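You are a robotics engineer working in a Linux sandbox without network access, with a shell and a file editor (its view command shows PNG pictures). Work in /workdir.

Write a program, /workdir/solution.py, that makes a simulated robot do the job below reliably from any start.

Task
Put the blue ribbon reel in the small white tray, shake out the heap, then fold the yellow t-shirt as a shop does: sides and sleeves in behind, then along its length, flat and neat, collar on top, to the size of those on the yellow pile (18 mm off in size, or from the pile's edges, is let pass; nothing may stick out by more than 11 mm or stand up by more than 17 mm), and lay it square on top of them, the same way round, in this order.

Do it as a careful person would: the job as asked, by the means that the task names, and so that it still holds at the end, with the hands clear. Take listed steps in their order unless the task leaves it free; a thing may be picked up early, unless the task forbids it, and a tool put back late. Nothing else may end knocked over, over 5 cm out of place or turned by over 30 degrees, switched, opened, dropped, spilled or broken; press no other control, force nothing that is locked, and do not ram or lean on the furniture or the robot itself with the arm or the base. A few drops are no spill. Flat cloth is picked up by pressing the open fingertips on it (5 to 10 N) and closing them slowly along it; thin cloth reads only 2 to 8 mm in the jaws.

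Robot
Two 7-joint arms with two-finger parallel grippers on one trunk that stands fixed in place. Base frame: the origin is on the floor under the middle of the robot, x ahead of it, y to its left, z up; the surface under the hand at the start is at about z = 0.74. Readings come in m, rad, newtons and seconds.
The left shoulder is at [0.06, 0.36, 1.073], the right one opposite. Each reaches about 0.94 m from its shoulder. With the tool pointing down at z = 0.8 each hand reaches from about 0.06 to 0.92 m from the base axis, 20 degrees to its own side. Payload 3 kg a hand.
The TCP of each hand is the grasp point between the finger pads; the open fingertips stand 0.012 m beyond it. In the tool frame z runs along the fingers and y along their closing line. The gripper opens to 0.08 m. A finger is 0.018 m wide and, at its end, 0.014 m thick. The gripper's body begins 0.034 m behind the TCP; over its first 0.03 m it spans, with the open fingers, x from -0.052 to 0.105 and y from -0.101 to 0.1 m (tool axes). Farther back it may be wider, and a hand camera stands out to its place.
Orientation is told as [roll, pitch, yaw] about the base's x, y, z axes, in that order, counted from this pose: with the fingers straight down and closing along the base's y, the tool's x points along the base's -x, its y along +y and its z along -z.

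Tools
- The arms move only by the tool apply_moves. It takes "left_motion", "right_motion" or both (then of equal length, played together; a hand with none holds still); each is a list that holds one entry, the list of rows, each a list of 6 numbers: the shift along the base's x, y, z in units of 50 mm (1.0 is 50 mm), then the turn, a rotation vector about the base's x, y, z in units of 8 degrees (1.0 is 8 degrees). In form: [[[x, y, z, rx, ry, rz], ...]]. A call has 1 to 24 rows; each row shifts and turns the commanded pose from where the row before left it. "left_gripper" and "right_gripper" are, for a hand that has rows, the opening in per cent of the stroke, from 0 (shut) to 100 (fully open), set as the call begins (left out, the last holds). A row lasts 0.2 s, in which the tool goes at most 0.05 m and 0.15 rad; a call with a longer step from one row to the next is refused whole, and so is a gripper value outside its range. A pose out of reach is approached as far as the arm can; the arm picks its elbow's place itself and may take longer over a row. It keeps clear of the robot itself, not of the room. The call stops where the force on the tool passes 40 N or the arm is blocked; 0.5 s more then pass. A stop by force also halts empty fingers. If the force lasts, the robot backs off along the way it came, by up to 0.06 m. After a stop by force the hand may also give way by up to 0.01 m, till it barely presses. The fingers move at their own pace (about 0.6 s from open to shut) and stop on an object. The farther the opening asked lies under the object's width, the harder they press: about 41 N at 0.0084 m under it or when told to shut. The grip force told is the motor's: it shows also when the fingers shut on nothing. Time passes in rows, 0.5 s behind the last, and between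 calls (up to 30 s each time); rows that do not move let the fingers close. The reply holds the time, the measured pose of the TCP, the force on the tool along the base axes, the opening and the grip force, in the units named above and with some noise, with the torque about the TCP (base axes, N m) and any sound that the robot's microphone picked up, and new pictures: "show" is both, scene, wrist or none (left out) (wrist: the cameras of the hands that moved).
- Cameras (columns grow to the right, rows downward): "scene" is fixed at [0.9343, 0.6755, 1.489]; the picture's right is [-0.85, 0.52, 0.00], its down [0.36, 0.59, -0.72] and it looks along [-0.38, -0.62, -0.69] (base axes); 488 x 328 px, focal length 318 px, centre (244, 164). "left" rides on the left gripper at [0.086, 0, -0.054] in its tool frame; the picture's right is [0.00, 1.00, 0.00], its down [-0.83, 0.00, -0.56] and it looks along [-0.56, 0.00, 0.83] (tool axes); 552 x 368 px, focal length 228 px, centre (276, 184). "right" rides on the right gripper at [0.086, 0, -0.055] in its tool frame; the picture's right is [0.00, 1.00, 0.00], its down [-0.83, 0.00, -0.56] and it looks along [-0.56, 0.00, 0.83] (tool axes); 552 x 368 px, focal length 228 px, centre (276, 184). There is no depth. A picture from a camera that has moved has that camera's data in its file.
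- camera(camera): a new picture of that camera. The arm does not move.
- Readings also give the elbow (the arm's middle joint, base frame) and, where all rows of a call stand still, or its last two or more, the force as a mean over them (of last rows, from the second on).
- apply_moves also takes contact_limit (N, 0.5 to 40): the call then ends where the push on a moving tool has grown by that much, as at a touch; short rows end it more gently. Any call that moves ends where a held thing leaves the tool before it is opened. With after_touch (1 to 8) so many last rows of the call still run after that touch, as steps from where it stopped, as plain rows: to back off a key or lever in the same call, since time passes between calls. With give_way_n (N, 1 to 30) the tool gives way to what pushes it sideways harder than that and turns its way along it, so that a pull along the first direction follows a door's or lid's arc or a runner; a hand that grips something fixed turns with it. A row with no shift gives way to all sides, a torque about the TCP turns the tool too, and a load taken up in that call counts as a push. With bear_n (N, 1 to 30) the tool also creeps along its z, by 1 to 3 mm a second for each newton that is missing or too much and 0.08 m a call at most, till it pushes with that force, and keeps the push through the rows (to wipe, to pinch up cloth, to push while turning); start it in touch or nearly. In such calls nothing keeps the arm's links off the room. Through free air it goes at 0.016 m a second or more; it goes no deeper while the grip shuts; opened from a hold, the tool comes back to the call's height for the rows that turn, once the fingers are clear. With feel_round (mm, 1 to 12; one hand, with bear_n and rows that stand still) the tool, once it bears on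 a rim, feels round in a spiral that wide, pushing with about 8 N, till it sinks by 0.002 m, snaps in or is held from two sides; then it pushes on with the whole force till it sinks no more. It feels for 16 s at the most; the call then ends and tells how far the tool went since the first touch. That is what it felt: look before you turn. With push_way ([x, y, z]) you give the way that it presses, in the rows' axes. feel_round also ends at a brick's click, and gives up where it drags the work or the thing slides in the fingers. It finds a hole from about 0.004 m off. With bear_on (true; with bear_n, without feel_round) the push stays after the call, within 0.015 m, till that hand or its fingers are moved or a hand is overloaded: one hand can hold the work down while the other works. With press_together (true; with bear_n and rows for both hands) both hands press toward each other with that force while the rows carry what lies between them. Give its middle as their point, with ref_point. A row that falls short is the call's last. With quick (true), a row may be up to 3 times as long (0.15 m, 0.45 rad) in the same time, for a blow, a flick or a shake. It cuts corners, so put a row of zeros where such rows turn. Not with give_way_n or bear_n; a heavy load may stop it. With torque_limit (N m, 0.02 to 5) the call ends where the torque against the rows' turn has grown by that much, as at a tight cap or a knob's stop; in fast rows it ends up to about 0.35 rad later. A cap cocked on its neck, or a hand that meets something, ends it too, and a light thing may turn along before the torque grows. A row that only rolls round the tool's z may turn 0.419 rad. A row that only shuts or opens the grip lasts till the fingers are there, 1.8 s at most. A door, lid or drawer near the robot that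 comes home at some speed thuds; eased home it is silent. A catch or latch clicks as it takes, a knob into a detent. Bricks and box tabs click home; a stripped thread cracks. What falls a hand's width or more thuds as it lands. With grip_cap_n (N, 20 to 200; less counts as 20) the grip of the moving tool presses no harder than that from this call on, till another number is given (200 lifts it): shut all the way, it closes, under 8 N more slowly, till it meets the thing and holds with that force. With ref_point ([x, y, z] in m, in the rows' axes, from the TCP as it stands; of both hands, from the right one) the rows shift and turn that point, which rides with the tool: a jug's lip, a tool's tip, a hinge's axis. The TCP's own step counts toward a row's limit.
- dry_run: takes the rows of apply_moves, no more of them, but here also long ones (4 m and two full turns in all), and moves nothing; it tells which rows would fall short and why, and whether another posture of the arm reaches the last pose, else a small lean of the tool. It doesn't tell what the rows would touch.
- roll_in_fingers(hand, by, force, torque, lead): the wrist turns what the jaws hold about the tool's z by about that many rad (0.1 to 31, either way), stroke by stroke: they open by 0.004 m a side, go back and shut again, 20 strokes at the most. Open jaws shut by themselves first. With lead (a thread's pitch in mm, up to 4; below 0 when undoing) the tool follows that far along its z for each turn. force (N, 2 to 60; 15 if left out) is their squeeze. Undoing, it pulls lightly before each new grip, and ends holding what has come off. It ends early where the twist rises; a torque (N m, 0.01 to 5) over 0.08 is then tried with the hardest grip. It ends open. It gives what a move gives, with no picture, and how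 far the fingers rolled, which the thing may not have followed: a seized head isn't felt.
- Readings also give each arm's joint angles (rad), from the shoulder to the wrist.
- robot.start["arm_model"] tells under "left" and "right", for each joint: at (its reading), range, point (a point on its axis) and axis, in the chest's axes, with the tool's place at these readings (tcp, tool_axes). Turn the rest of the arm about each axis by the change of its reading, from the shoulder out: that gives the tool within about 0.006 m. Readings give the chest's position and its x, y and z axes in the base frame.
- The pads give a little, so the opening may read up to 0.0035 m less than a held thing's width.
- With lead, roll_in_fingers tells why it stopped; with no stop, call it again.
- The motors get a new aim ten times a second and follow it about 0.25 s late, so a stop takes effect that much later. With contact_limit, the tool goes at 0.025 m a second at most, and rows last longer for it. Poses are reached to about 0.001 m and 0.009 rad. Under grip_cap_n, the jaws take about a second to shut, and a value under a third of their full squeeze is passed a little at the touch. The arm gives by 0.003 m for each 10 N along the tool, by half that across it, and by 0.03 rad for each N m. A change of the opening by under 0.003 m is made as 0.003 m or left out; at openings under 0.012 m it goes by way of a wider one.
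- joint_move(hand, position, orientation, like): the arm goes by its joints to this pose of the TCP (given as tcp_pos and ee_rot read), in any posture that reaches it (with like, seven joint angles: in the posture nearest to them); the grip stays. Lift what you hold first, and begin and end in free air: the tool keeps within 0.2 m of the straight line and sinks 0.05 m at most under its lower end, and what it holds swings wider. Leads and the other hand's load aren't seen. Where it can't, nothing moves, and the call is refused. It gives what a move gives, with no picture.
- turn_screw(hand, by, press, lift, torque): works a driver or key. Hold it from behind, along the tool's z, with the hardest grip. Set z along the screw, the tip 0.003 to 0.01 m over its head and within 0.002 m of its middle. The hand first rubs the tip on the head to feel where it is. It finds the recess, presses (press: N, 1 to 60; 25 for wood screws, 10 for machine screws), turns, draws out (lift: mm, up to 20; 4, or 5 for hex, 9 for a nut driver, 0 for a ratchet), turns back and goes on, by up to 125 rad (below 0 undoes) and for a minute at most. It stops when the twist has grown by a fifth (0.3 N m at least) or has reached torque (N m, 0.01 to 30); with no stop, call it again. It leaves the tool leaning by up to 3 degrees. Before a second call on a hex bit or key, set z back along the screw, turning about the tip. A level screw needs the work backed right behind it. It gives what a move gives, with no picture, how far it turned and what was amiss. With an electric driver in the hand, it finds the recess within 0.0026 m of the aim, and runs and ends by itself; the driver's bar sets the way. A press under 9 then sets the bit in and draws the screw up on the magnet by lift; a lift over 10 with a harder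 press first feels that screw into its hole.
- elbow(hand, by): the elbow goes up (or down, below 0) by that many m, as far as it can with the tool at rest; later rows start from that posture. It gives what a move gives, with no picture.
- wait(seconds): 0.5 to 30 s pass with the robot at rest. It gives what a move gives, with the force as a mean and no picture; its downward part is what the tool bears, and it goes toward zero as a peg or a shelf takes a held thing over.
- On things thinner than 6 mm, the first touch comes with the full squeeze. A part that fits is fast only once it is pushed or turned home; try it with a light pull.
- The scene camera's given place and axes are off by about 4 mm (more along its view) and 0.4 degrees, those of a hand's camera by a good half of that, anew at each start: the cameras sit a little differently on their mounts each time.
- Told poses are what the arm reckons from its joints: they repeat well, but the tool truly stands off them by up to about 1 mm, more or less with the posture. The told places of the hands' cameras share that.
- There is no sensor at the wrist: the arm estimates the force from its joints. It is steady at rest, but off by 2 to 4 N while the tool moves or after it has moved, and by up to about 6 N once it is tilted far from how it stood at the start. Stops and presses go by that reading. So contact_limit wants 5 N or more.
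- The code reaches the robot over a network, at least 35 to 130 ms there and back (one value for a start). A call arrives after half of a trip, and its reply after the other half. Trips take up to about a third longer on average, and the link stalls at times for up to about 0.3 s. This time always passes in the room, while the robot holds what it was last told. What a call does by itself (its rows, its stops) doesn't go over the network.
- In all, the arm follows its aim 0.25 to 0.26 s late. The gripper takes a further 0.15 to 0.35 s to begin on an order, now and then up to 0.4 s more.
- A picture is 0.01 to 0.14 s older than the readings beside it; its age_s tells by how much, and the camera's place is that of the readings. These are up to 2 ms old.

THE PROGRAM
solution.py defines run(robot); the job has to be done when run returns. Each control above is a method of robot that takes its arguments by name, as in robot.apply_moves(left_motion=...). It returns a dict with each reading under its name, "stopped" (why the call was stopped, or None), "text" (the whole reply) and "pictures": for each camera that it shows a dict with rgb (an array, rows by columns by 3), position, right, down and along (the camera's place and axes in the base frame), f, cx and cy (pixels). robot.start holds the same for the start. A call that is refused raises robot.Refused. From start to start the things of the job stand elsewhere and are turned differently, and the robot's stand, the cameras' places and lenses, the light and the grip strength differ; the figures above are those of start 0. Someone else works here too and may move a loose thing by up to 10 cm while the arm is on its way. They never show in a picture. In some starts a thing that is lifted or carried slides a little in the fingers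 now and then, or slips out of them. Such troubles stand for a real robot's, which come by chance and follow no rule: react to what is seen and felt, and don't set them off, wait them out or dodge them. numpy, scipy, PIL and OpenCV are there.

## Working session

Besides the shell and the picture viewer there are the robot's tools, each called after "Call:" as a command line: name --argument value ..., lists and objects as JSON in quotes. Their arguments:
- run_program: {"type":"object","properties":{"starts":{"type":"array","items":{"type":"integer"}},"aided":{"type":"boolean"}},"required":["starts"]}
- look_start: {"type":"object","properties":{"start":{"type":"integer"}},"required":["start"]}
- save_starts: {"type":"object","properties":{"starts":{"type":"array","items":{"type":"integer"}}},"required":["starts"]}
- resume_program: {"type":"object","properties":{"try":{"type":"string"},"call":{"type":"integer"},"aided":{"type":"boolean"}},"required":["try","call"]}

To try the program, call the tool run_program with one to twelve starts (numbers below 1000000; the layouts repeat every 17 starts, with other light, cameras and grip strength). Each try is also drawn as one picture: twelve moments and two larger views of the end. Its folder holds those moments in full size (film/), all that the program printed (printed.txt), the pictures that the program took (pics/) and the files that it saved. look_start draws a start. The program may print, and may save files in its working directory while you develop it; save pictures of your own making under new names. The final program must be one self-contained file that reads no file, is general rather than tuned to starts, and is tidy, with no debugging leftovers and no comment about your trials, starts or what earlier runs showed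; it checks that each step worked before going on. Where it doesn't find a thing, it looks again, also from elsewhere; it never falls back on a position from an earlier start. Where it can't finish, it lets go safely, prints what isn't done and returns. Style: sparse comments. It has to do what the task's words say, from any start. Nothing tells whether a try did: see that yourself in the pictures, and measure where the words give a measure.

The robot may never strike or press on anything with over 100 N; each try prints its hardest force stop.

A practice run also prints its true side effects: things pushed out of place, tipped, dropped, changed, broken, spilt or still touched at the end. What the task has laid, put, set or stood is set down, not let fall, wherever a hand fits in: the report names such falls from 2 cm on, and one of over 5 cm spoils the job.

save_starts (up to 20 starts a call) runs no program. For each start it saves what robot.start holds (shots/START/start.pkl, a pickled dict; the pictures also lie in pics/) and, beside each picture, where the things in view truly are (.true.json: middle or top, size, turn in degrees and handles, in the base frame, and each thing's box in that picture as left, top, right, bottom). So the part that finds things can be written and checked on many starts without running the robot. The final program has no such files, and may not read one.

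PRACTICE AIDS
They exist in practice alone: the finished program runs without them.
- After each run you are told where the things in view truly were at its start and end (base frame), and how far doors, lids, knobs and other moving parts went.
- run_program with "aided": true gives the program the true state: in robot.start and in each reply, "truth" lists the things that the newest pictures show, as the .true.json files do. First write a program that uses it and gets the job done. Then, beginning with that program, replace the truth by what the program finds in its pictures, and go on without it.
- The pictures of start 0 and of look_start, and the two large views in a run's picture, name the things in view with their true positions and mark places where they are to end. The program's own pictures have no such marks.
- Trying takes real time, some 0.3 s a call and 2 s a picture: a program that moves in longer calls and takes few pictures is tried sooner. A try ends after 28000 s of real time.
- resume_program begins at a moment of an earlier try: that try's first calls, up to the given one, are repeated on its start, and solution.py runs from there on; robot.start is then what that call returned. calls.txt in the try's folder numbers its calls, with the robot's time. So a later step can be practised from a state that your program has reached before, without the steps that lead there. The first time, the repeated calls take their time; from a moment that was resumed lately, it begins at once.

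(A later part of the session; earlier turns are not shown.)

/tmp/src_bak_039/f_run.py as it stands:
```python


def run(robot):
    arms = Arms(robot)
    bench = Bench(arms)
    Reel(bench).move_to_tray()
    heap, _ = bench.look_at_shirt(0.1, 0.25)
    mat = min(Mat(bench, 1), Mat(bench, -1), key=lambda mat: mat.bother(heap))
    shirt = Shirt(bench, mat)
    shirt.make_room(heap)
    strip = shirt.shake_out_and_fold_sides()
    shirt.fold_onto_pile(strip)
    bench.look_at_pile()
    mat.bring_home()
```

```bash
cd /workdir; cat src/d_bench.py
```

```text
class Bench:
    """The table and where things stand on it."""

    def __init__(self, arms):
        self.arms = arms
        self.near = self.left = self.mat = self.pile = self.tray = self.eyes = None

    def views(self, y, spread=0.2, x=None):
        """Pictures from both hands, held side by side high over the table."""
        arms = self.arms
        x = max(0.46, self.near + 0.17) if x is None else x
        station = {hand: (np.array([x, y + spread * SIDE[hand], 1.22]), turned(0, -10)) for hand in HANDS}
        try:
            arms.rise(HANDS, 0.88, 100)
            arms.move(station, grip=100)
        except Trouble:
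            for hand in HANDS:
                arms.reset(hand)
            arms.move(station, grip=100)
        arms.right_elbows()
        pictures = [arms.picture(hand) for hand in HANDS]
        self.eyes = [picture["position"][:2] for picture in pictures]
        return pictures

    def park(self, hand):
        self.arms.rise([hand], 0.9)
        self.arms.move({hand: (np.array([0.44, 0.5 * SIDE[hand], 1.08]), turned())})

    def top(self, margin=0.0):
        """Where the table is, on the map."""
        x, y = GRID[..., 0], GRID[..., 1]
        return (x > self.near + margin) & (x < self.near + 0.75) & (y < self.left - margin)

    def note_pile(self, pictures, expected=None):
        """Update the places of mat and pile; one that is expected settles which way round they are."""
        found = sorted(filter(None, map(find_pile, pictures)), key=lambda pile: -pile[2])
        found = [pile for pile in found if pile[2] > found[0][2] - 0.1]
        if found:
            about = (expected or found[0][0]).yaw
            yaw = about + np.mean([wrap(mat.yaw - about, 180) for mat, _, _ in found])
            self.mat = Box(np.mean([mat.centre for mat, _, _ in found], 0), yaw, MAT_SIZE)
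            self.pile = Box(np.mean([(mat.centre + top) / 2 for mat, top, _ in found], 0), yaw, PILE_SIZE)
        return bool(found)

    def survey(self):
        for x, y in ((0.45, 0), (0.5, -0.15), (0.42, 0.15)):
            pictures = self.views(y, 0.28, x)
            if self.note_pile(pictures):
                maps = [Map(picture, TABLE) for picture in pictures]
                x, y = self.mat.centre
                self.left = find_edge(maps, 1, (y + 0.17, 0.8), (x - 0.15, x + 0.5))
                self.near = self.left and find_edge(maps, 0, (x, 0.15), (-0.6, self.left))
                if self.near:
                    self.arms.near = self.near
                    return pictures
        raise Trouble("the pile and the table's edges were not found")

    def look_at_pile(self, expected):
        x, y = expected.centre
        for place in ((np.clip(y, -0.25, 0.25), 0.16, max(x, 0.46)), (0, 0.28)):
            pictures = self.views(*place)
            if self.note_pile(pictures, expected):
                return pictures
        raise Trouble("the pile was lost from sight")

    def look_for_tray(self, pictures):
        region = self.top(-0.03) & ~painted(corners(self.mat, 0.02))
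        for y in (None, -0.35, 0.0):
            if y is not None:
                pictures = self.views(y, 0.25)
            for picture in pictures[::-1]:
                self.tray = find_tray(picture, region) or self.tray
                if self.tray:
                    return
        raise Trouble("the tray was not found")

    def shirt_in(self, pictures):
        """The loose shirt's patch on the table and its print; None if it does not show."""
        maps = [Map(picture, TABLE + 0.004) for picture in pictures]
        for view, picture in zip(maps, pictures):
            eye, top = picture["position"], corners(self.pile, 0.016)
            shadow = eye[:2] + (top - eye[:2]) * (eye[2] - TABLE) / (eye[2] - PILE_TOP)
            view.seen &= ~painted(cv2.convexHull(np.vstack([top, shadow]).astype("f4"))[:, 0])
        cloth = agreed(maps, lambda view: view.yellow | view.pink) & self.top(-0.04)
        lines = outlines(grown(grown(grown(cloth, 0.004), -0.008), 0.004), 0.008)
        if not lines:
            return None
        mask = painted(lines[0])
        return mask, agreed(maps, lambda view: view.pink) & mask

    def look_at_shirt(self, y, spread=0.2, x=None):
        for place in ((y, spread, x), (0.1, 0.28), (-0.25, 0.28)):
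            pictures = self.views(*place)
            self.note_pile(pictures, self.mat)
            found = self.shirt_in(pictures)
            if found:
                return found
        raise Trouble("the shirt was not found")

    def hidden(self, points, normals):
        """How far an outline faces away from the cameras, where it may be no more than a heap's skyline."""
        rays = points - np.array(self.eyes)[:, None]
        return np.maximum(np.sum(rays * normals, -1).min(0), 0)

    def crowding(self, points):
        """By how much a hand would lack room to pinch at the points."""
        return np.max([self.near + 0.015 - points[..., 0], points[..., 1] - self.left + 0.02,
                       0.11 - distance_to(self.pile, points), 0.04 - distance_to(self.tray, points),
                       0 * points[..., 0]], 0)


class Reel:
    hand = "right"

    def __init__(self, bench):
        self.bench, self.arms = bench, bench.arms

    def seen_in(self, picture, region):
        """Where the reel stands, on the pile or on the table; None if it is not seen."""
        on_pile = painted(corners(self.bench.pile, 0.005))
        found = [(find_reel(picture, z + REEL_HEIGHT, region & part), z)
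                 for z, part in ((PILE_TOP, on_pile), (TABLE, ~grown(on_pile, 0.02)))]
        (point, score), z = max(found, key=lambda item: item[0][1])
        return at(point, z) if score > 0.35 else None

    def in_tray(self, picture):
        inside = painted(corners(self.bench.tray, -0.02))
        return find_reel(picture, TRAY_FLOOR + REEL_HEIGHT, inside)[1] > 0.35

    def over(self, point, lean, height):
        rotation = turned(bearing(from_shoulder(self.hand, point)), lean)
        return {self.hand: (point + rotation.apply(UP) * height, rotation)}

    def pick(self, reel, lean):
        arms, hand = self.arms, self.hand
        for height in (0.13, 0.05, 0.05, 0.05):
            arms.move(self.over(reel + 0.015 * UP, lean, height), grip=100)
            seen = self.seen_in(arms.picture(hand), length(GRID - reel[:2]) < 0.16)
            if seen is None:
                raise Trouble("the reel was lost from sight")
            moved, reel = length(seen - reel), seen
            if height < 0.1 and moved < 0.01:
                break
        arms.move(*[self.over(reel + 0.015 * UP, lean, height) for height in (0.03, 0)], step=0.025)
        arms.grip([hand], 0)
        self.check_grip()
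        return reel

    def held(self):
        return 0.018 < self.arms.gap(self.hand) < 0.056

    def check_grip(self):
        if not self.held():
            raise Trouble("the reel is not in the hand")

    def set_down(self, point, lean):
        arms, hand = self.arms, self.hand
        arms.move(*[self.over(point + 0.035 * UP, lean, height) for height in (0.025, 0)], step=0.025)
        arms.play({hand: [np.r_[-0.004 * UP, 0, 0, 0]] * 7}, contact_limit=5)
        arms.grip([hand], 80)
        arms.move(self.over(point + 0.015 * UP, lean, 0.16))

    def put(self, lean):
        arms, hand, bench = self.arms, self.hand, self.bench
        arms.rise([hand], 0.89)
        for _ in range(4):
            arms.move(self.over(at(bench.tray.centre, TRAY_FLOOR + 0.015), lean, 0.14))
            self.check_grip()
            bench.tray = find_tray(arms.picture(hand), length(GRID - bench.tray.centre) < 0.25, True) or bench.tray
            arms.move(self.over(at(bench.tray.centre, TRAY_FLOOR + 0.015), lean, 0.06))
            self.check_grip()
            view = Map(arms.picture(hand), TABLE + 0.016, held=True)
            if view.grey[view.seen & painted(corners(bench.tray, -0.012))].mean() > 0.8:
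                return self.set_down(at(bench.tray.centre, TRAY_FLOOR), lean)
        raise Trouble("the tray was lost from sight")

    def move_to_tray(self):
        bench, hand = self.bench, self.hand
        pictures = bench.survey()
        for _ in range(5):
            bench.look_for_tray(pictures)
            if any(map(self.in_tray, pictures)):
                return
            found = [self.seen_in(picture, bench.top(-0.03)) for picture in pictures]
            reel = next((point for point in found if point is not None), None)
            try:
                if reel is None:
                    raise Trouble("the reel was not found")
                goal = self.over(at(bench.tray.centre, TABLE + 0.02), np.arange(19), 0)[hand]
                lean = np.argmin(np.maximum(strain(hand, *goal), 0.97))
                bench.park(other(hand))
                reel = self.pick(reel, lean)
                self.put(lean)
                if self.in_tray(self.arms.picture(hand)):
                    return
            except Trouble as trouble:
                print("Trying the reel again:", trouble)
                if self.held():
                    self.arms.rise([hand], 0.89)
                    self.arms.move(self.over(reel, lean, 0.14))
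                    self.set_down(reel, lean)
            pictures = bench.views(-0.1, 0.28)
            bench.note_pile(pictures, bench.mat)
        raise Trouble("the reel did not get into the tray")


class Mat:
    """Slides the mat with the pile on it, out of the way, up to the shirt and home again.

    The shirt is folded across the table, at a slight slant, with its collar to one side;
    the pile is turned to match.
    """

    GAP = 0.025
    SLANT = 7

    def __init__(self, bench, side):
        self.bench, self.arms, self.side = bench, bench.arms, side
        self.home = bench.mat
        yaw, x = (90 - self.SLANT) * side, max(0.44, bench.near + 0.125)
        run = (SHIRT_LENGTH / 2 + self.GAP + MAT_SIZE[0] / 2) * heading(yaw)
        tray = corners(bench.tray)[:, 1].max()
        if side > 0:
            y, self.zone = min(0.18, bench.left - 0.255), min(0.15, bench.left - 0.3)
        else:
            y = min(max(-0.14, tray + 0.26), bench.left - 0.08 + run[1])
            self.zone = min(max(-0.15, tray + 0.29), bench.left - 0.565)
        in_line = self.clear_of_tray(Box(np.array([x, y - run[1]]), yaw, MAT_SIZE))
        self.folding_place = in_line.centre + run
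        # Nearer to the robot's middle, the arms cannot draw the shirt all the way onto the pile.
        self.unease = 2 * max(0.14 - side * y, 0)
        self.aside = self.clear_of_tray(Box(np.array([x, self.zone - 0.48 * side]), yaw, MAT_SIZE))
        midway = bearing(heading(self.home.yaw) + heading(yaw))
        self.corner = max(CORNERS, key=lambda corner: (corner @ axes(midway))[1])

    def clear_of_tray(self, mat, way=(-1, 0)):
        tray = self.bench.tray
        while min(distance_to(mat, corners(tray)).min(), distance_to(tray, corners(mat)).min()) < 0.032:
            mat = mat._replace(centre=mat.centre + 0.003 * np.array(way))
        return mat

    def cage(self, mat, corner, out=0.0, up=0.0):
        """The hands with two opposite corners of the mat between their fingertips."""
        station = {}
        for hand in HANDS:
            inward = -unit(corner @ axes(mat.yaw)) * SIDE[hand]
            tips = placed(mat, corner * SIDE[hand] * MAT_SIZE / 2) + inward * (0.0035 - out)
            _, rotation = level(hand, at(tips, TABLE + TIP), bearing(inward), 6, 2, 10)
            station[hand] = at(tips, TABLE + 0.0037 + up) + rotation.apply(UP) * TIP, rotation
        return station

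    def way(self, start, goal):
        """The mat's poses on its way to a goal; it turns where it is farther from the tray."""
        near, far = sorted((start, goal), key=lambda box: distance_to(self.bench.tray, box.centre))
        share = 0.4 if abs(wrap(start.yaw - goal.yaw)) > 20 else 1
        via = near._replace(centre=near.centre + [0, share * (far.centre - near.centre)[1]])
        way = [start]
        for first, last in ((start, via), (via, goal)):
            shift, turn = last.centre - first.centre, wrap(last.yaw - first.yaw)
            count = int(np.ceil(max(length(shift) / 0.05, abs(turn) / 7)))
            way += [Box(first.centre + shift * part, first.yaw + turn * part, MAT_SIZE)
                    for part in np.linspace(0, 1, count + 1)[1:]]
        return way

    def slide(self, goal, corner):
        arms, way = self.arms, self.way(self.bench.mat, goal)
        arms.move(*[self.cage(way[0], corner, *off) for off in ((0.04, 0.2), (0.012, 0.07), (0.012, 0.025))], grip=35)
        arms.move(*[self.cage(way[0], corner, 0.012, up) for up in (0.013, 0.006, 0.002, 0.001)])
        arms.move(self.cage(way[0], corner, 0.006), *[self.cage(mat, corner) for mat in way], step=0.022)
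        arms.move(*[self.cage(goal, corner, *off) for off in ((0.015, 0.003), (0.03, 0.06), (0.04, 0.15))])

    def stands_at(self, goal, shift, turn):
        return length(self.bench.mat.centre - goal.centre) < shift and abs(wrap(self.bench.mat.yaw - goal.yaw)) < turn

    def bring(self, goal, corner, shift, turn):
        """Slide the mat until it is seen to stand at the goal."""
        for _ in range(4):
            if self.stands_at(goal, shift, turn):
                return
            try:
                self.slide(goal, corner)
            except Trouble as trouble:
                print("Trying the mat again:", trouble)
            self.bench.look_at_pile(goal._replace(yaw=bearing(heading(self.bench.mat.yaw) + heading(goal.yaw))))
        if not self.stands_at(goal, 2 * shift, 2 * turn):
            raise Trouble("the mat did not get to its place")

    def routes(self, end):
        """Routes within reach from home to an end: direct, or with a first leg on which the other corners are held."""
        home = self.home
        on = home._replace(centre=home.centre - [0, 0.11 * self.side])
        veered = Box(np.array([min(end.centre[0] + 0.03, home.centre[0]), on.centre[1]]), 15 * self.side, MAT_SIZE)
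        routes = [[(home, end, self.corner)]]
        routes += [[(home, stop, self.corner * [-1, 1]), (stop, end, self.corner)] for stop in (on, veered)]
        routes.sort(key=self.effort)
        return [route for route in routes if self.effort(route) < self.effort(routes[0]) + 0.035]

    def effort(self, route):
        strains = [strain(hand, *pose) for start, goal, corner in route
                   for mat in (start, goal) for hand, pose in self.cage(mat, corner, 0.012).items()]
        return max(*strains, 0.98) + 0.01 * len(route)

    def room(self, points, route):
        """How far points lie from where the mat and the hands will pass."""
        gaps = []
        for start, goal, corner in route:
            for mat in self.way(start, goal):
                hands = placed(mat, np.outer([1, -1], corner * (MAT_SIZE / 2 + 0.01)))
                gaps += [distance_to(mat, points), cdist(points, hands).min(1) - 0.05]
        return np.min(gaps, 0)

    def route_past(self, heap):
        """A route that takes the mat aside without touching the heap, if there is one."""
        line = outlines(heap)[0]
        return next((route for route in self.routes(self.aside) if self.room(line, route).min() > 0.015), None)

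    def free_spot(self):
        """Where a heap can wait while the mat is moved, and how much room it has there."""
        bench = self.bench
        spots = GRID[::10, ::10][bench.top(0.18)[::10, ::10]]
        spots = spots[(spots[:, 0] < bench.near + 0.33) & (np.abs(spots[:, 1]) < 0.62)]
        route = self.routes(self.aside)[0]
        room = np.minimum(np.minimum(self.room(spots, route), distance_to(bench.tray, spots)), 0.22)
        best = np.argmax(room - 0.05 * length(spots - [0.6, self.zone]))
        return spots[best], room[best]

    def bother(self, heap):
        """How much trouble it is to work on this side."""
        if self.route_past(heap):
            return self.unease
        return self.unease + 0.05 + max(0.15 - self.free_spot()[1], 0)

    def bring_aside(self, route):
        for _, goal, corner in route:
            self.bring(goal, corner, 0.02, 6)

    def bring_to(self, strip):
        """Stand the pile in line with the strip, beyond its hem."""
        centre = placed(strip, [-(strip.size[0] + MAT_SIZE[0]) / 2 - self.GAP, 0])
        centre[1] = min(centre[1], self.bench.left - 0.07)
        self.bring(self.clear_of_tray(Box(centre, strip.yaw, MAT_SIZE)), self.corner, 0.012, 3)

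    def bring_home(self):
        self.bench.look_at_pile(self.bench.mat)
        for goal, _, corner in self.routes(self.bench.mat)[0][::-1]:
            self.bring(goal, corner, 0.018, 8)
```

```bash
cd /workdir; head -c 29000 src/e_shirt.py
```

```text
# Pairs of marks to hang the shirt by (the second on the same or the other side), how far it then hangs down,
# at what slant it is laid so that the next hold is within reach, and how much less neatly it lies afterwards.
HOLDS = (("shoulder", "hem", 1, 0.37, 0, 0.0), ("shoulder", "corner", 1, 0.39, 0, 0.1), ("cuff", "corner", 1, 0.44, 0, 0.6),
         ("corner", "corner", -1, 0.46, 20, 0.0), ("cuff", "cuff", -1, 0.38, 0, 0.7))
SKEW = 0.006
LINE_DROP = 0.37
STRETCH = 0.012


def bar(middle, width, angle=0.0, lean=0.0, towards=0.0):
    """Both hands side by side, their cameras outwards."""
    return {hand: (middle + at(heading(angle + 90), 0) * SIDE[hand] * width / 2,
                   turned(angle - 90 * SIDE[hand], lean, towards)) for hand in HANDS}


def apart(station, by):
    return {hand: (point + [0, by * SIDE[hand], 0], rotation) for hand, (point, rotation) in station.items()}


class Shirt:
    def __init__(self, bench, mat):
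        self.bench, self.arms, self.mat = bench, bench.arms, mat
        self.side, self.zone = mat.side, mat.zone
        self.laid = None
        self.rounds = 0
        self.misses = []

    def hoist(self, hand):
        """Raise the shirt with one hand and shake it; returns that hand."""
        arms, bench = self.arms, self.bench
        point = arms.position(hand)
        top = np.array([bench.near + 0.2, min(point[1], bench.left - 0.15), 1.38])
        way = (at(point, max(point[2], TABLE + 0.16)), at(top, max(point[2], 1.15)), top)
        arms.carry(*[{hand: (place, turned(-20 * SIDE[hand]))} for place in way])
        arms.shake([hand], 3)
        return hand

    def lift(self, hand, point, opening, clear):
        self.bench.park(other(hand))
        self.arms.take({hand: level(hand, point + TIP * UP, bearing(from_shoulder(hand, point)))}, opening, clear)
        return self.hoist(hand)

    def lift_by_tip(self, mask):
        bench = self.bench
        line, normals = along(outlines(mask)[0], 0.003)
        merit = sharpness(mask, line) - 20 * bench.crowding(line) - 1.5 * bench.hidden(line, normals)
        for tip in sleeve_tips(mask):
            merit += 0.3 * (length(line - tip) < 0.04)
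        for spot in self.misses:
            merit -= 0.5 * (length(line - spot) < 0.05)
        tips = np.column_stack([line, np.full(len(line), TABLE)])
        scores = {hand: merit - 6 * np.maximum(strain(hand, tips, turned()) - 1, 0) + 0.15 * SIDE[hand] * self.side
                  for hand in HANDS}
        hand = max(HANDS, key=lambda hand: scores[hand].max())
        self.misses.append(inside_tip(mask, line[np.argmax(scores[hand])]))
        self.lift(hand, at(self.misses[-1], TABLE), 70 if area(mask) < 0.07 else 50, 0.011)
        self.misses.clear()
        return hand

    def set_down(self, hand, spot):
        self.arms.carry({hand: (at(spot, 1.36), turned(-20 * SIDE[hand]))})
        self.arms.move({hand: (at(spot, TABLE + 0.07), turned(-20 * SIDE[hand]))})
        self.arms.grip([hand], 70)

    def trail(self, hand):
        """Lay the shirt, hanging from one hand, out in a line."""
        near, side = self.bench.near, SIDE[hand]
        first = np.array([max(near + 0.04, 0.32), self.zone - 0.24 * side, 1.33])
        last = np.array([min(near + 0.44, 0.74), self.zone + 0.22 * side, TABLE + 0.035])
        self.arms.carry({hand: (first, turned(-38 * side))})
        self.arms.carry({hand: (last, None)}, step=0.035)
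        self.arms.grip([hand], 70)

    def pair_poses(self, left, right):
        """Poses that pinch two spots, across the line between them if the arms have room, and how awkward they are."""
        angle = wrap(bearing(left - right) - 90)
        twists, leans = np.array(list(product(range(-60, 61, 20), (0, 18)))).T
        poses, costs, low, high = [], [], [], []
        for hand, spot in zip(HANDS, (left, right)):
            point, yaws = at(spot, TABLE + TIP), angle - 90 * SIDE[hand] + twists
            rotations = Rotation.concatenate([level(hand, point, *choice)[1] for choice in zip(yaws, leans)])
            above = np.array([eased(hand, stage_of(hand, point + 0.12 * turn.apply(UP), turn), self.bench.near)
                              for turn in rotations])
            poses.append((point, rotations))
            low.append(bulk(hand, np.tile(point, (len(yaws), 1)), rotations))
            high.append(bulk(hand, above[:, :3], rotation_of(above)))
            costs.append(40 * np.maximum(strain(hand, point, rotations) - 1, 0) + 40 * self.bench.crowding(spot)
                         + np.abs(twists) / 35 + leans / 100 + 0.3 * np.maximum(np.abs(yaws + 40 * SIDE[hand]) - 158, 0))
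        room = np.minimum(room_between(*low), room_between(*high))
        cost = np.add.outer(*costs) + 100 * np.maximum(0.025 - room, 0)
        best = np.unravel_index(cost.argmin(), cost.shape)
        awkward = cost[best] + abs(angle) / 500 + 0.3 * max(abs(angle) - 108, 0) + 50 * max(0.23 - length(left - right), 0)
        return {hand: (point, rotations[index]) for hand, (point, rotations), index in zip(HANDS, poses, best)}, awkward

    def take(self, poses, opening=45):
        self.arms.move(apart(lifted(poses, 0.96), 0.04), grip=opening)
        self.arms.take(poses, opening)

    def span(self):
        left, right = self.arms.position("left"), self.arms.position("right")
        return (left + right) / 2, length(left - right), wrap(bearing(left - right) - 90)

    def hang(self, top, most, angle=0.0):
        """Lift the shirt by both hands, draw it taut and shake it out; returns the hands' spacing."""
        middle, width, first = self.span()
        self.arms.carry(self.arms.shifted(0.09 * UP),
                        *[bar(at(middle + (top - middle) * part, TABLE + (top[2] - TABLE) * up), width,
                              first + (angle - first) * part) for part, up in ((0.4, 0.55), (0.7, 0.8), (1, 1))])
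        if most > width + 0.015:
            count = int(np.ceil((most - width) / 0.02))
            hand = hand_on(-np.sign(top[1]))
            row = np.r_[heading(angle + 90) * SIDE[hand] * (most - width) / count, 0, 0, 0, 0]
            taut = self.arms.play({hand: [row] * count}, contact_limit=7)
            width = self.span()[1] - (0.015 if taut else 0)
            self.arms.carry(bar(top, width, angle))
        self.arms.shake(HANDS)
        return width

    def lay(self, first, end, width, drop, angle=0.0, lean=0):
        """Draw the hanging shirt down onto the table, on the way from the first point to the end."""
        top, way = TABLE + drop + 0.025, unit(end - first)
        self.arms.carry(*[bar(at(first, top), width, angle)] * 5, step=0.04)
        self.arms.carry(bar(at(first + (end - first) * 0.6, top - 0.67 * (top - 0.785)), width, angle),
                        bar(at(end - 0.04 * way, TABLE + 0.045), width, angle, lean / 2, bearing(-way)),
                        bar(at(end, TABLE + 0.03), width, angle, lean, bearing(-way)), step=0.035)

    def stroke_off(self, way):
        """Let go of a fold, stroking it outwards."""
        arms = self.arms
        arms.grip(HANDS, 30)
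        upright = {hand: (arms.position(hand) + at(way * 0.02, 0.11), turned(-90 * SIDE[hand])) for hand in HANDS}
        arms.move(arms.shifted(at(way * 0.04, 0)), arms.shifted(at(way * 0.045, 0.035)), upright, step=0.03)

    def spread(self, poses, most, drop, slant=0):
        """One round of shaking out: take two points, let the shirt hang and lay it out afresh."""
        arms, angle = self.arms, -slant * self.side
        way = heading(angle)
        self.take(poses, 50)
        start = np.array([max(self.bench.near + 0.04, 0.34), self.zone - 0.07 * way[1]])
        width = self.hang(at(start + max(0.03, 0.4 - start[0]) * way, TABLE + drop + 0.07), most, angle)
        end = start + drop * way
        aside = abs(end[1]) + 0.36 - width / 2
        end -= way * max(end[0] - min(0.83, 0.06 + np.sqrt(0.86 ** 2 - aside ** 2)), 0)
        self.lay(end - min(drop + 0.04, (end[0] - 0.27) / way[0]) * way, end, width, drop, angle)
        arms.grip(HANDS, 55)
        arms.move(arms.shifted(at(0.015 * way, 0.05)), arms.shifted(at(0.015 * way, 0.11)))

    def start_afresh(self, mask):
        self.rounds = 0
        self.trail(self.lift_by_tip(mask))
        self.laid = "in a line"

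    def spread_by_tips(self, mask, laid):
        """Take the ends of a line of cloth; the next time, the end that hung lowest and the tip that trails it."""
        line = outlines(mask)[0][::3]
        spans = cdist(line, line)
        if laid in HANDS:
            tips = farthest(line, [-1, 0.35 * SIDE[laid]]), farthest(line, [0.8, SIDE[laid]])
        elif laid == "in a line" and spans.max() > 0.42:
            tips = sorted(line[list(np.unravel_index(spans.argmax(), spans.shape))], key=lambda tip: tip[0])
        else:
            return self.start_afresh(mask)
        near, far = (inside_tip(mask, tip) for tip in tips)
        choices = {"left": self.pair_poses(near, far), "right": self.pair_poses(far, near)}
        hand = min(choices, key=lambda hand: choices[hand][1])
        if choices[hand][1] > 3.5:
            return self.start_afresh(mask)
        self.spread(choices[hand][0], 0.62, 0.44)
        self.laid = None if laid in HANDS else hand
        return None

    def best_hold(self, grasps, face_up):
        """The hold that best leads on to a shirt lying face up with its collar to the chosen side."""
        choices = []
        for first, second, same, drop, slant, untidy in HOLDS:
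            for side in (1, -1):
                pair = grasps[first, side], grasps[second, side * same]
                for left, right in (pair, pair[::-1]):
                    across = unit(left.own - right.own)
                    turns_over = (left.own + right.own) @ [across[1], -across[0]] < 0
                    collar = across[0] * self.side
                    if collar < -0.7:
                        continue
                    rounds = 1.3 if collar < 0.7 else float(face_up == turns_over)
                    poses, awkward = self.pair_poses(left.spot, right.spot)
                    doubt = left.doubt + right.doubt
                    choices.append((rounds + untidy + awkward + 3 * doubt, doubt + awkward / 4, face_up != turns_over,
                                    (poses, length(left.own - right.own), drop, slant)))
        return min(choices, key=lambda choice: choice[0])[1:]

    def fold_near_side(self, poses, most):
        """Lift the shirt by the line of the fold, so that the side hangs behind it, and lay it on that side."""
        angle = -self.mat.SLANT * self.side
        way = heading(angle)
        end = self.mat.folding_place - FOLDS.mean() * way - [0, 0.01 * self.side]
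        self.take(poses)
        width = self.hang(at(end + 0.16 * way, TABLE + LINE_DROP + 0.06), most, angle)
        self.lay(end + min(LINE_DROP + 0.04, 0.86 - end[0]) * way, end, width + STRETCH, LINE_DROP, angle, 22)
        self.stroke_off(-way)

    def look_closely(self):
        x, y = self.mat.folding_place
        return self.bench.look_at_shirt(y, 0.17, x + 0.03)

    def fold_far_side(self):
        """Tuck the far side under in the same way; returns the strip."""
        near = self.side
        mask, flower = self.look_closely()
        lie = fit_shirt(mask, folded(near))
        if not shows_print(flower, lie):
            raise Trouble("the shirt does not lie face up")
        edge, stray = edge_line(mask, lie, near)
        offsets = near * np.polyval(edge, ENDS)
        if lie.overlap < 0.89 or stray > 0.012 or np.abs(offsets - WIDTHS / 2).max() > 0.018:
            raise Trouble("the first side is not folded neatly")
        spots = [inside_edge(mask, placed(lie, [end, near * fold]), np.sign(end) * heading(lie.yaw))
                 for end, fold in zip(ENDS, offsets - WIDTHS)]
        self.take(self.pair_poses(*sorted(spots, key=lambda spot: -spot[1]))[0])
        middle, width, angle = self.span()
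        inward = -heading(angle)
        path = ((0.01, 0.05, 0), (0.08, 0.135, 0), (0.15, 0.175, 0), (0.19, 0.175, 0), (0.19, 0.175, 0),
                (0.17, 0.15, 0), (0.10, 0.09, 6), (0.04, 0.045, 15), (0.005, 0.031, 22))
        self.arms.carry(*[bar(at(middle[:2] + inward * way, TABLE + up), width + STRETCH, angle, lean, angle + 180)
                          for way, up, lean in path], step=0.028)
        self.stroke_off(-inward)
        return find_strip(self.look_closely()[0], lie.yaw)

    def work_on(self, mask, flower):
        """Take the next step with the shirt as it lies; returns the strip once both sides are folded."""
        laid, self.laid = self.laid, None
        self.rounds += 1
        if self.rounds > 8:
            return self.start_afresh(mask)
        lie = fit_shirt(mask)
        if area(mask) < 0.085 or lie.match < 0.38:
            return self.spread_by_tips(mask, laid)
        grasps = {(mark, side): find_grasp(mask, lie, mark, side) for mark in MARKS for side in (1, -1)}
        face_up = shows_print(flower, lie) or (laid == "face up" and lie.overlap < 0.86)
        line = grasps["shoulder", self.side], grasps["hem", self.side]
        poses, awkward = self.pair_poses(*[grasp.spot for grasp in line[::self.side]])
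        if max(grasp.doubt for grasp in line) < 0.3 and awkward < 1 and lie.overlap > 0.68:
            width = length(line[0].own - line[1].own)
            if face_up:
                self.fold_near_side(poses, width)
                return self.fold_far_side()
            ends_face_up, hold = True, (poses, width, LINE_DROP)
        else:
            doubt, ends_face_up, hold = self.best_hold(grasps, face_up)
            if doubt > 1.1 and lie.overlap < 0.75:
                return self.spread_by_tips(mask, laid)
        self.spread(*hold)
        self.laid = "face up" if ends_face_up else None
        return None

    def let_go(self):
        """Lay down whatever a hand still holds, and open both."""
        arms = self.arms
        holders = [hand for hand in HANDS if arms.holding([hand]) and arms.position(hand)[2] > TABLE + 0.15]
        try:
            if len(holders) == 1:
                self.bench.park(other(holders[0]))
                self.trail(self.hoist(holders[0]))
            elif holders:
                arms.move({hand: (at(arms.position(hand), TABLE + 0.1), None) for hand in HANDS})
        except Trouble as trouble:
            print("Letting go where the hands are:", trouble)
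        arms.grip(HANDS, 70)

    def make_room(self, mask):
        """Clear the table for spreading the shirt."""
        for _ in range(8):
            route = self.mat.route_past(mask)
            if route:
                return self.mat.bring_aside(route)
            try:
                self.set_down(self.lift_by_tip(mask), self.mat.free_spot()[0])
            except Trouble as trouble:
                print("Trying the heap again:", trouble)
                self.arms.grip(HANDS, 70)
            mask, _ = self.bench.look_at_shirt(0, 0.25)
        raise Trouble("the heap could not be moved")

    def shake_out_and_fold_sides(self):
        for _ in range(26):
            mask, flower = self.bench.look_at_shirt(self.zone)
            try:
                strip = self.work_on(mask, flower)
                if strip:
                    return strip
            except Trouble as trouble:
                print("Shaking the shirt out again:", trouble)
                self.rounds += 1
                self.let_go()
        raise Trouble("the shirt would not lie flat")

    def across(self, middle, strip, sideways, before=None, raised=0.0):
        """Both hands on a line across the strip, at its edges, one behind the other."""
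        far, near, outward = hand_on(-self.side), hand_on(self.side), strip.yaw - 90 * self.side
        offset = (strip.size[1] / 2 - 0.005) * heading(outward)
        tips = {far: middle + at(offset, raised), near: middle - at(offset, 0)}
        return tandem(tips, {far: outward + 180, near: outward}, {far: sideways[0], near: sideways[1]}, before)

    def take_middle(self, strip):
        """Pinch both edges of the strip, the far one first, which then leans out of the way; returns the poses."""
        arms, far, near = self.arms, hand_on(-self.side), hand_on(self.side)
        outward = strip.yaw - 90 * self.side
        edge = strip.centre + (strip.size[1] / 2 - 0.005) * heading(outward)
        first = {far: level(far, at(edge, TABLE + TIP), outward + 180, 10)}
        station = self.across(at(strip.centre, TABLE), strip, (24, 0), raised=0.022)
        second = {near: (station[near][0] - at(SKEW * heading(strip.yaw), 0), station[near][1])}
        for hand in (near, far):
            arms.reset(hand)
        arms.move(apart(lifted(first | second, 1.0), 0.16), grip=55)
        arms.right_elbows()
        arms.take(first, 55, clear=0.016)
        arms.carry({far: station[far]}, step=0.02)
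        arms.move(apart(lifted(second, 0.9), 0.13), lifted(second, 0.87))
        arms.take(second, 55, clear=0.016)
        return station

    def length_fold(self, strip, pile, first):
        """From the strip's middle low over the hem half, which rolls under, until the fold lies on the pile's."""
        end = placed(pile, [0.019 - PILE_SIZE[0] / 2, 0])
        run, turn = length(end - strip.centre), wrap(pile.yaw - strip.yaw)
        stations = [first]
        for way, height, sideways in ((0, 0.038, 24), (0, 0.075, 24), (0.05, 0.085, 24), (0.18, 0.085, 20),
                                      (0.32, 0.095, 16), (run - 0.13, 0.095, 16), (run - 0.06, 0.09, 16), (run, 0.08, 16)):
            part = np.clip((way - 0.05) / 0.2, 0, 1)
            point = (1 - part) * placed(strip, [-way, 0]) + part * (end + heading(pile.yaw) * (run - way))
            stations.append(self.across(at(point, TABLE + height), strip._replace(yaw=strip.yaw + turn * part),
                                        [sideways] * 2, stations[-1]))
        return stations[1:]

    def pat(self, hand, pile):
        """Press the fold and the rolled sides flat."""
        spots = ((-0.072, 0), (-0.072, 1), (0.05, 1), (0.05, -1), (-0.072, -1))
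        stations = []
        for forward, side in spots:
            point, rotation = level(hand, at(placed(pile, [forward, 0.083 * side]), PILE_TOP + 0.011 + TIP),
                                    pile.yaw + 90 * self.side)
            stations += [{hand: (point + up * UP, rotation)} for up in (0.04, 0.04, 0, 0, 0, 0.04)]
        self.arms.move(*stations, grip=55)

    def release(self, onward):
        """Open both hands on the strip and take them out of each other's way, the far one higher."""
        arms = self.arms
        arms.grip(HANDS, 40)
        arms.play({hand: [np.r_[onward / 2, 0.0025, 0, 0, 0]] * 2 for hand in HANDS})
        clear = {hand: (arms.position(hand) + (0.09 - 0.03 * SIDE[hand] * self.side) * UP, None) for hand in HANDS}
        arms.move(clear, step=0.03)
        arms.move(apart(clear, 0.14))

    def fold_onto_pile(self, strip):
        """Fold the strip along its length, the hem half under, and draw it onto the pile."""
        for _ in range(3):
            self.mat.bring_to(strip)
            try:
                strip = strip._replace(centre=placed(strip, [-0.006, 0]))
                station = self.take_middle(strip)
                break
            except Trouble as trouble:
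                print("Taking the strip again:", trouble)
                self.release(np.zeros(2))
                strip = find_strip(self.look_closely()[0], strip.yaw)
        else:
            raise Trouble("the strip could not be taken")
        pile = self.bench.pile
        try:
            self.arms.carry(*self.length_fold(strip, pile, station), step=0.028)
        finally:
            self.release(-0.035 * heading(pile.yaw))
        self.bench.park(hand_on(self.side))
        self.pat(hand_on(-self.side), pile)

    def check_packet(self):
        bench = self.bench
        mat, pile = bench.mat, bench.pile
        pictures = bench.look_at_pile(mat)
        pile = pile._replace(centre=pile.centre + bench.mat.centre - mat.centre)
        if bench.shirt_in(pictures) or np.any(np.array(packet_errors(pictures, pile)) > [0.018, 0.018, 0.025]):
            raise Trouble("the shirt does not lie square on the pile")

    def take_back(self):
        """Lift the shirt from wherever it has got to, put it on the table and move the mat aside."""
        bench = self.bench
        for forward in (0, -0.05, 0.04, -0.08):
            pictures = bench.views(0, 0.25)
            bench.note_pile(pictures, bench.mat)
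            loose = bench.shirt_in(pictures)
            try:
                if loose and bench.crowding(outlines(grown(loose[0], -0.004))[0]).min() == 0:
                    hand = self.lift_by_tip(loose[0])
                else:
                    hand = self.lift(hand_on(-self.side), at(placed(bench.pile, [forward, 0]), PILE_TOP), 70, 0.032)
                self.set_down(hand, np.array([bench.near + 0.25, self.zone]))
                return self.mat.bring(self.mat.aside, self.mat.corner, 0.02, 6)
            except Trouble as trouble:
                print("Taking the shirt back again:", trouble)
                self.let_go()
        raise Trouble("the shirt could not be taken back")

    def fold_and_stack(self, heap):
        self.make_room(heap)
        for tries_left in (3, 2, 1, 0):
            strip = self.shake_out_and_fold_sides()
            try:
                self.fold_onto_pile(strip)
                return self.check_packet()
            except Trouble as trouble:
                if not tries_left:
                    raise
                print("Folding the shirt again:", trouble)
            self.take_back()
```

```bash
cd /workdir; tail -c +29001 src/e_shirt.py; cat src/f_run.py
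```

```text
def attempt(step, undone):
    try:
        step()
        return True
    except Trouble as trouble:
        print(f"Not done: {undone} ({trouble}).")
        return False


def fold_shirt(bench):
    heap, _ = bench.look_at_shirt(0.1, 0.25)
    mat = min(Mat(bench, 1), Mat(bench, -1), key=lambda mat: mat.bother(heap))
    shirt = Shirt(bench, mat)
    try:
        shirt.fold_and_stack(heap)
    except Trouble:
        shirt.let_go()
        raise
    finally:
        attempt(mat.bring_home, "the pile is not back in its place")


def run(robot):
    arms = Arms(robot)
    bench = Bench(arms)
    if attempt(Reel(bench).move_to_tray, "the reel is not in the tray, and the shirt is not folded"):
        attempt(lambda: fold_shirt(bench), "the shirt does not lie folded on the pile")
    attempt(lambda: arms.rise(HANDS, 1.0), "the hands are not clear")
```

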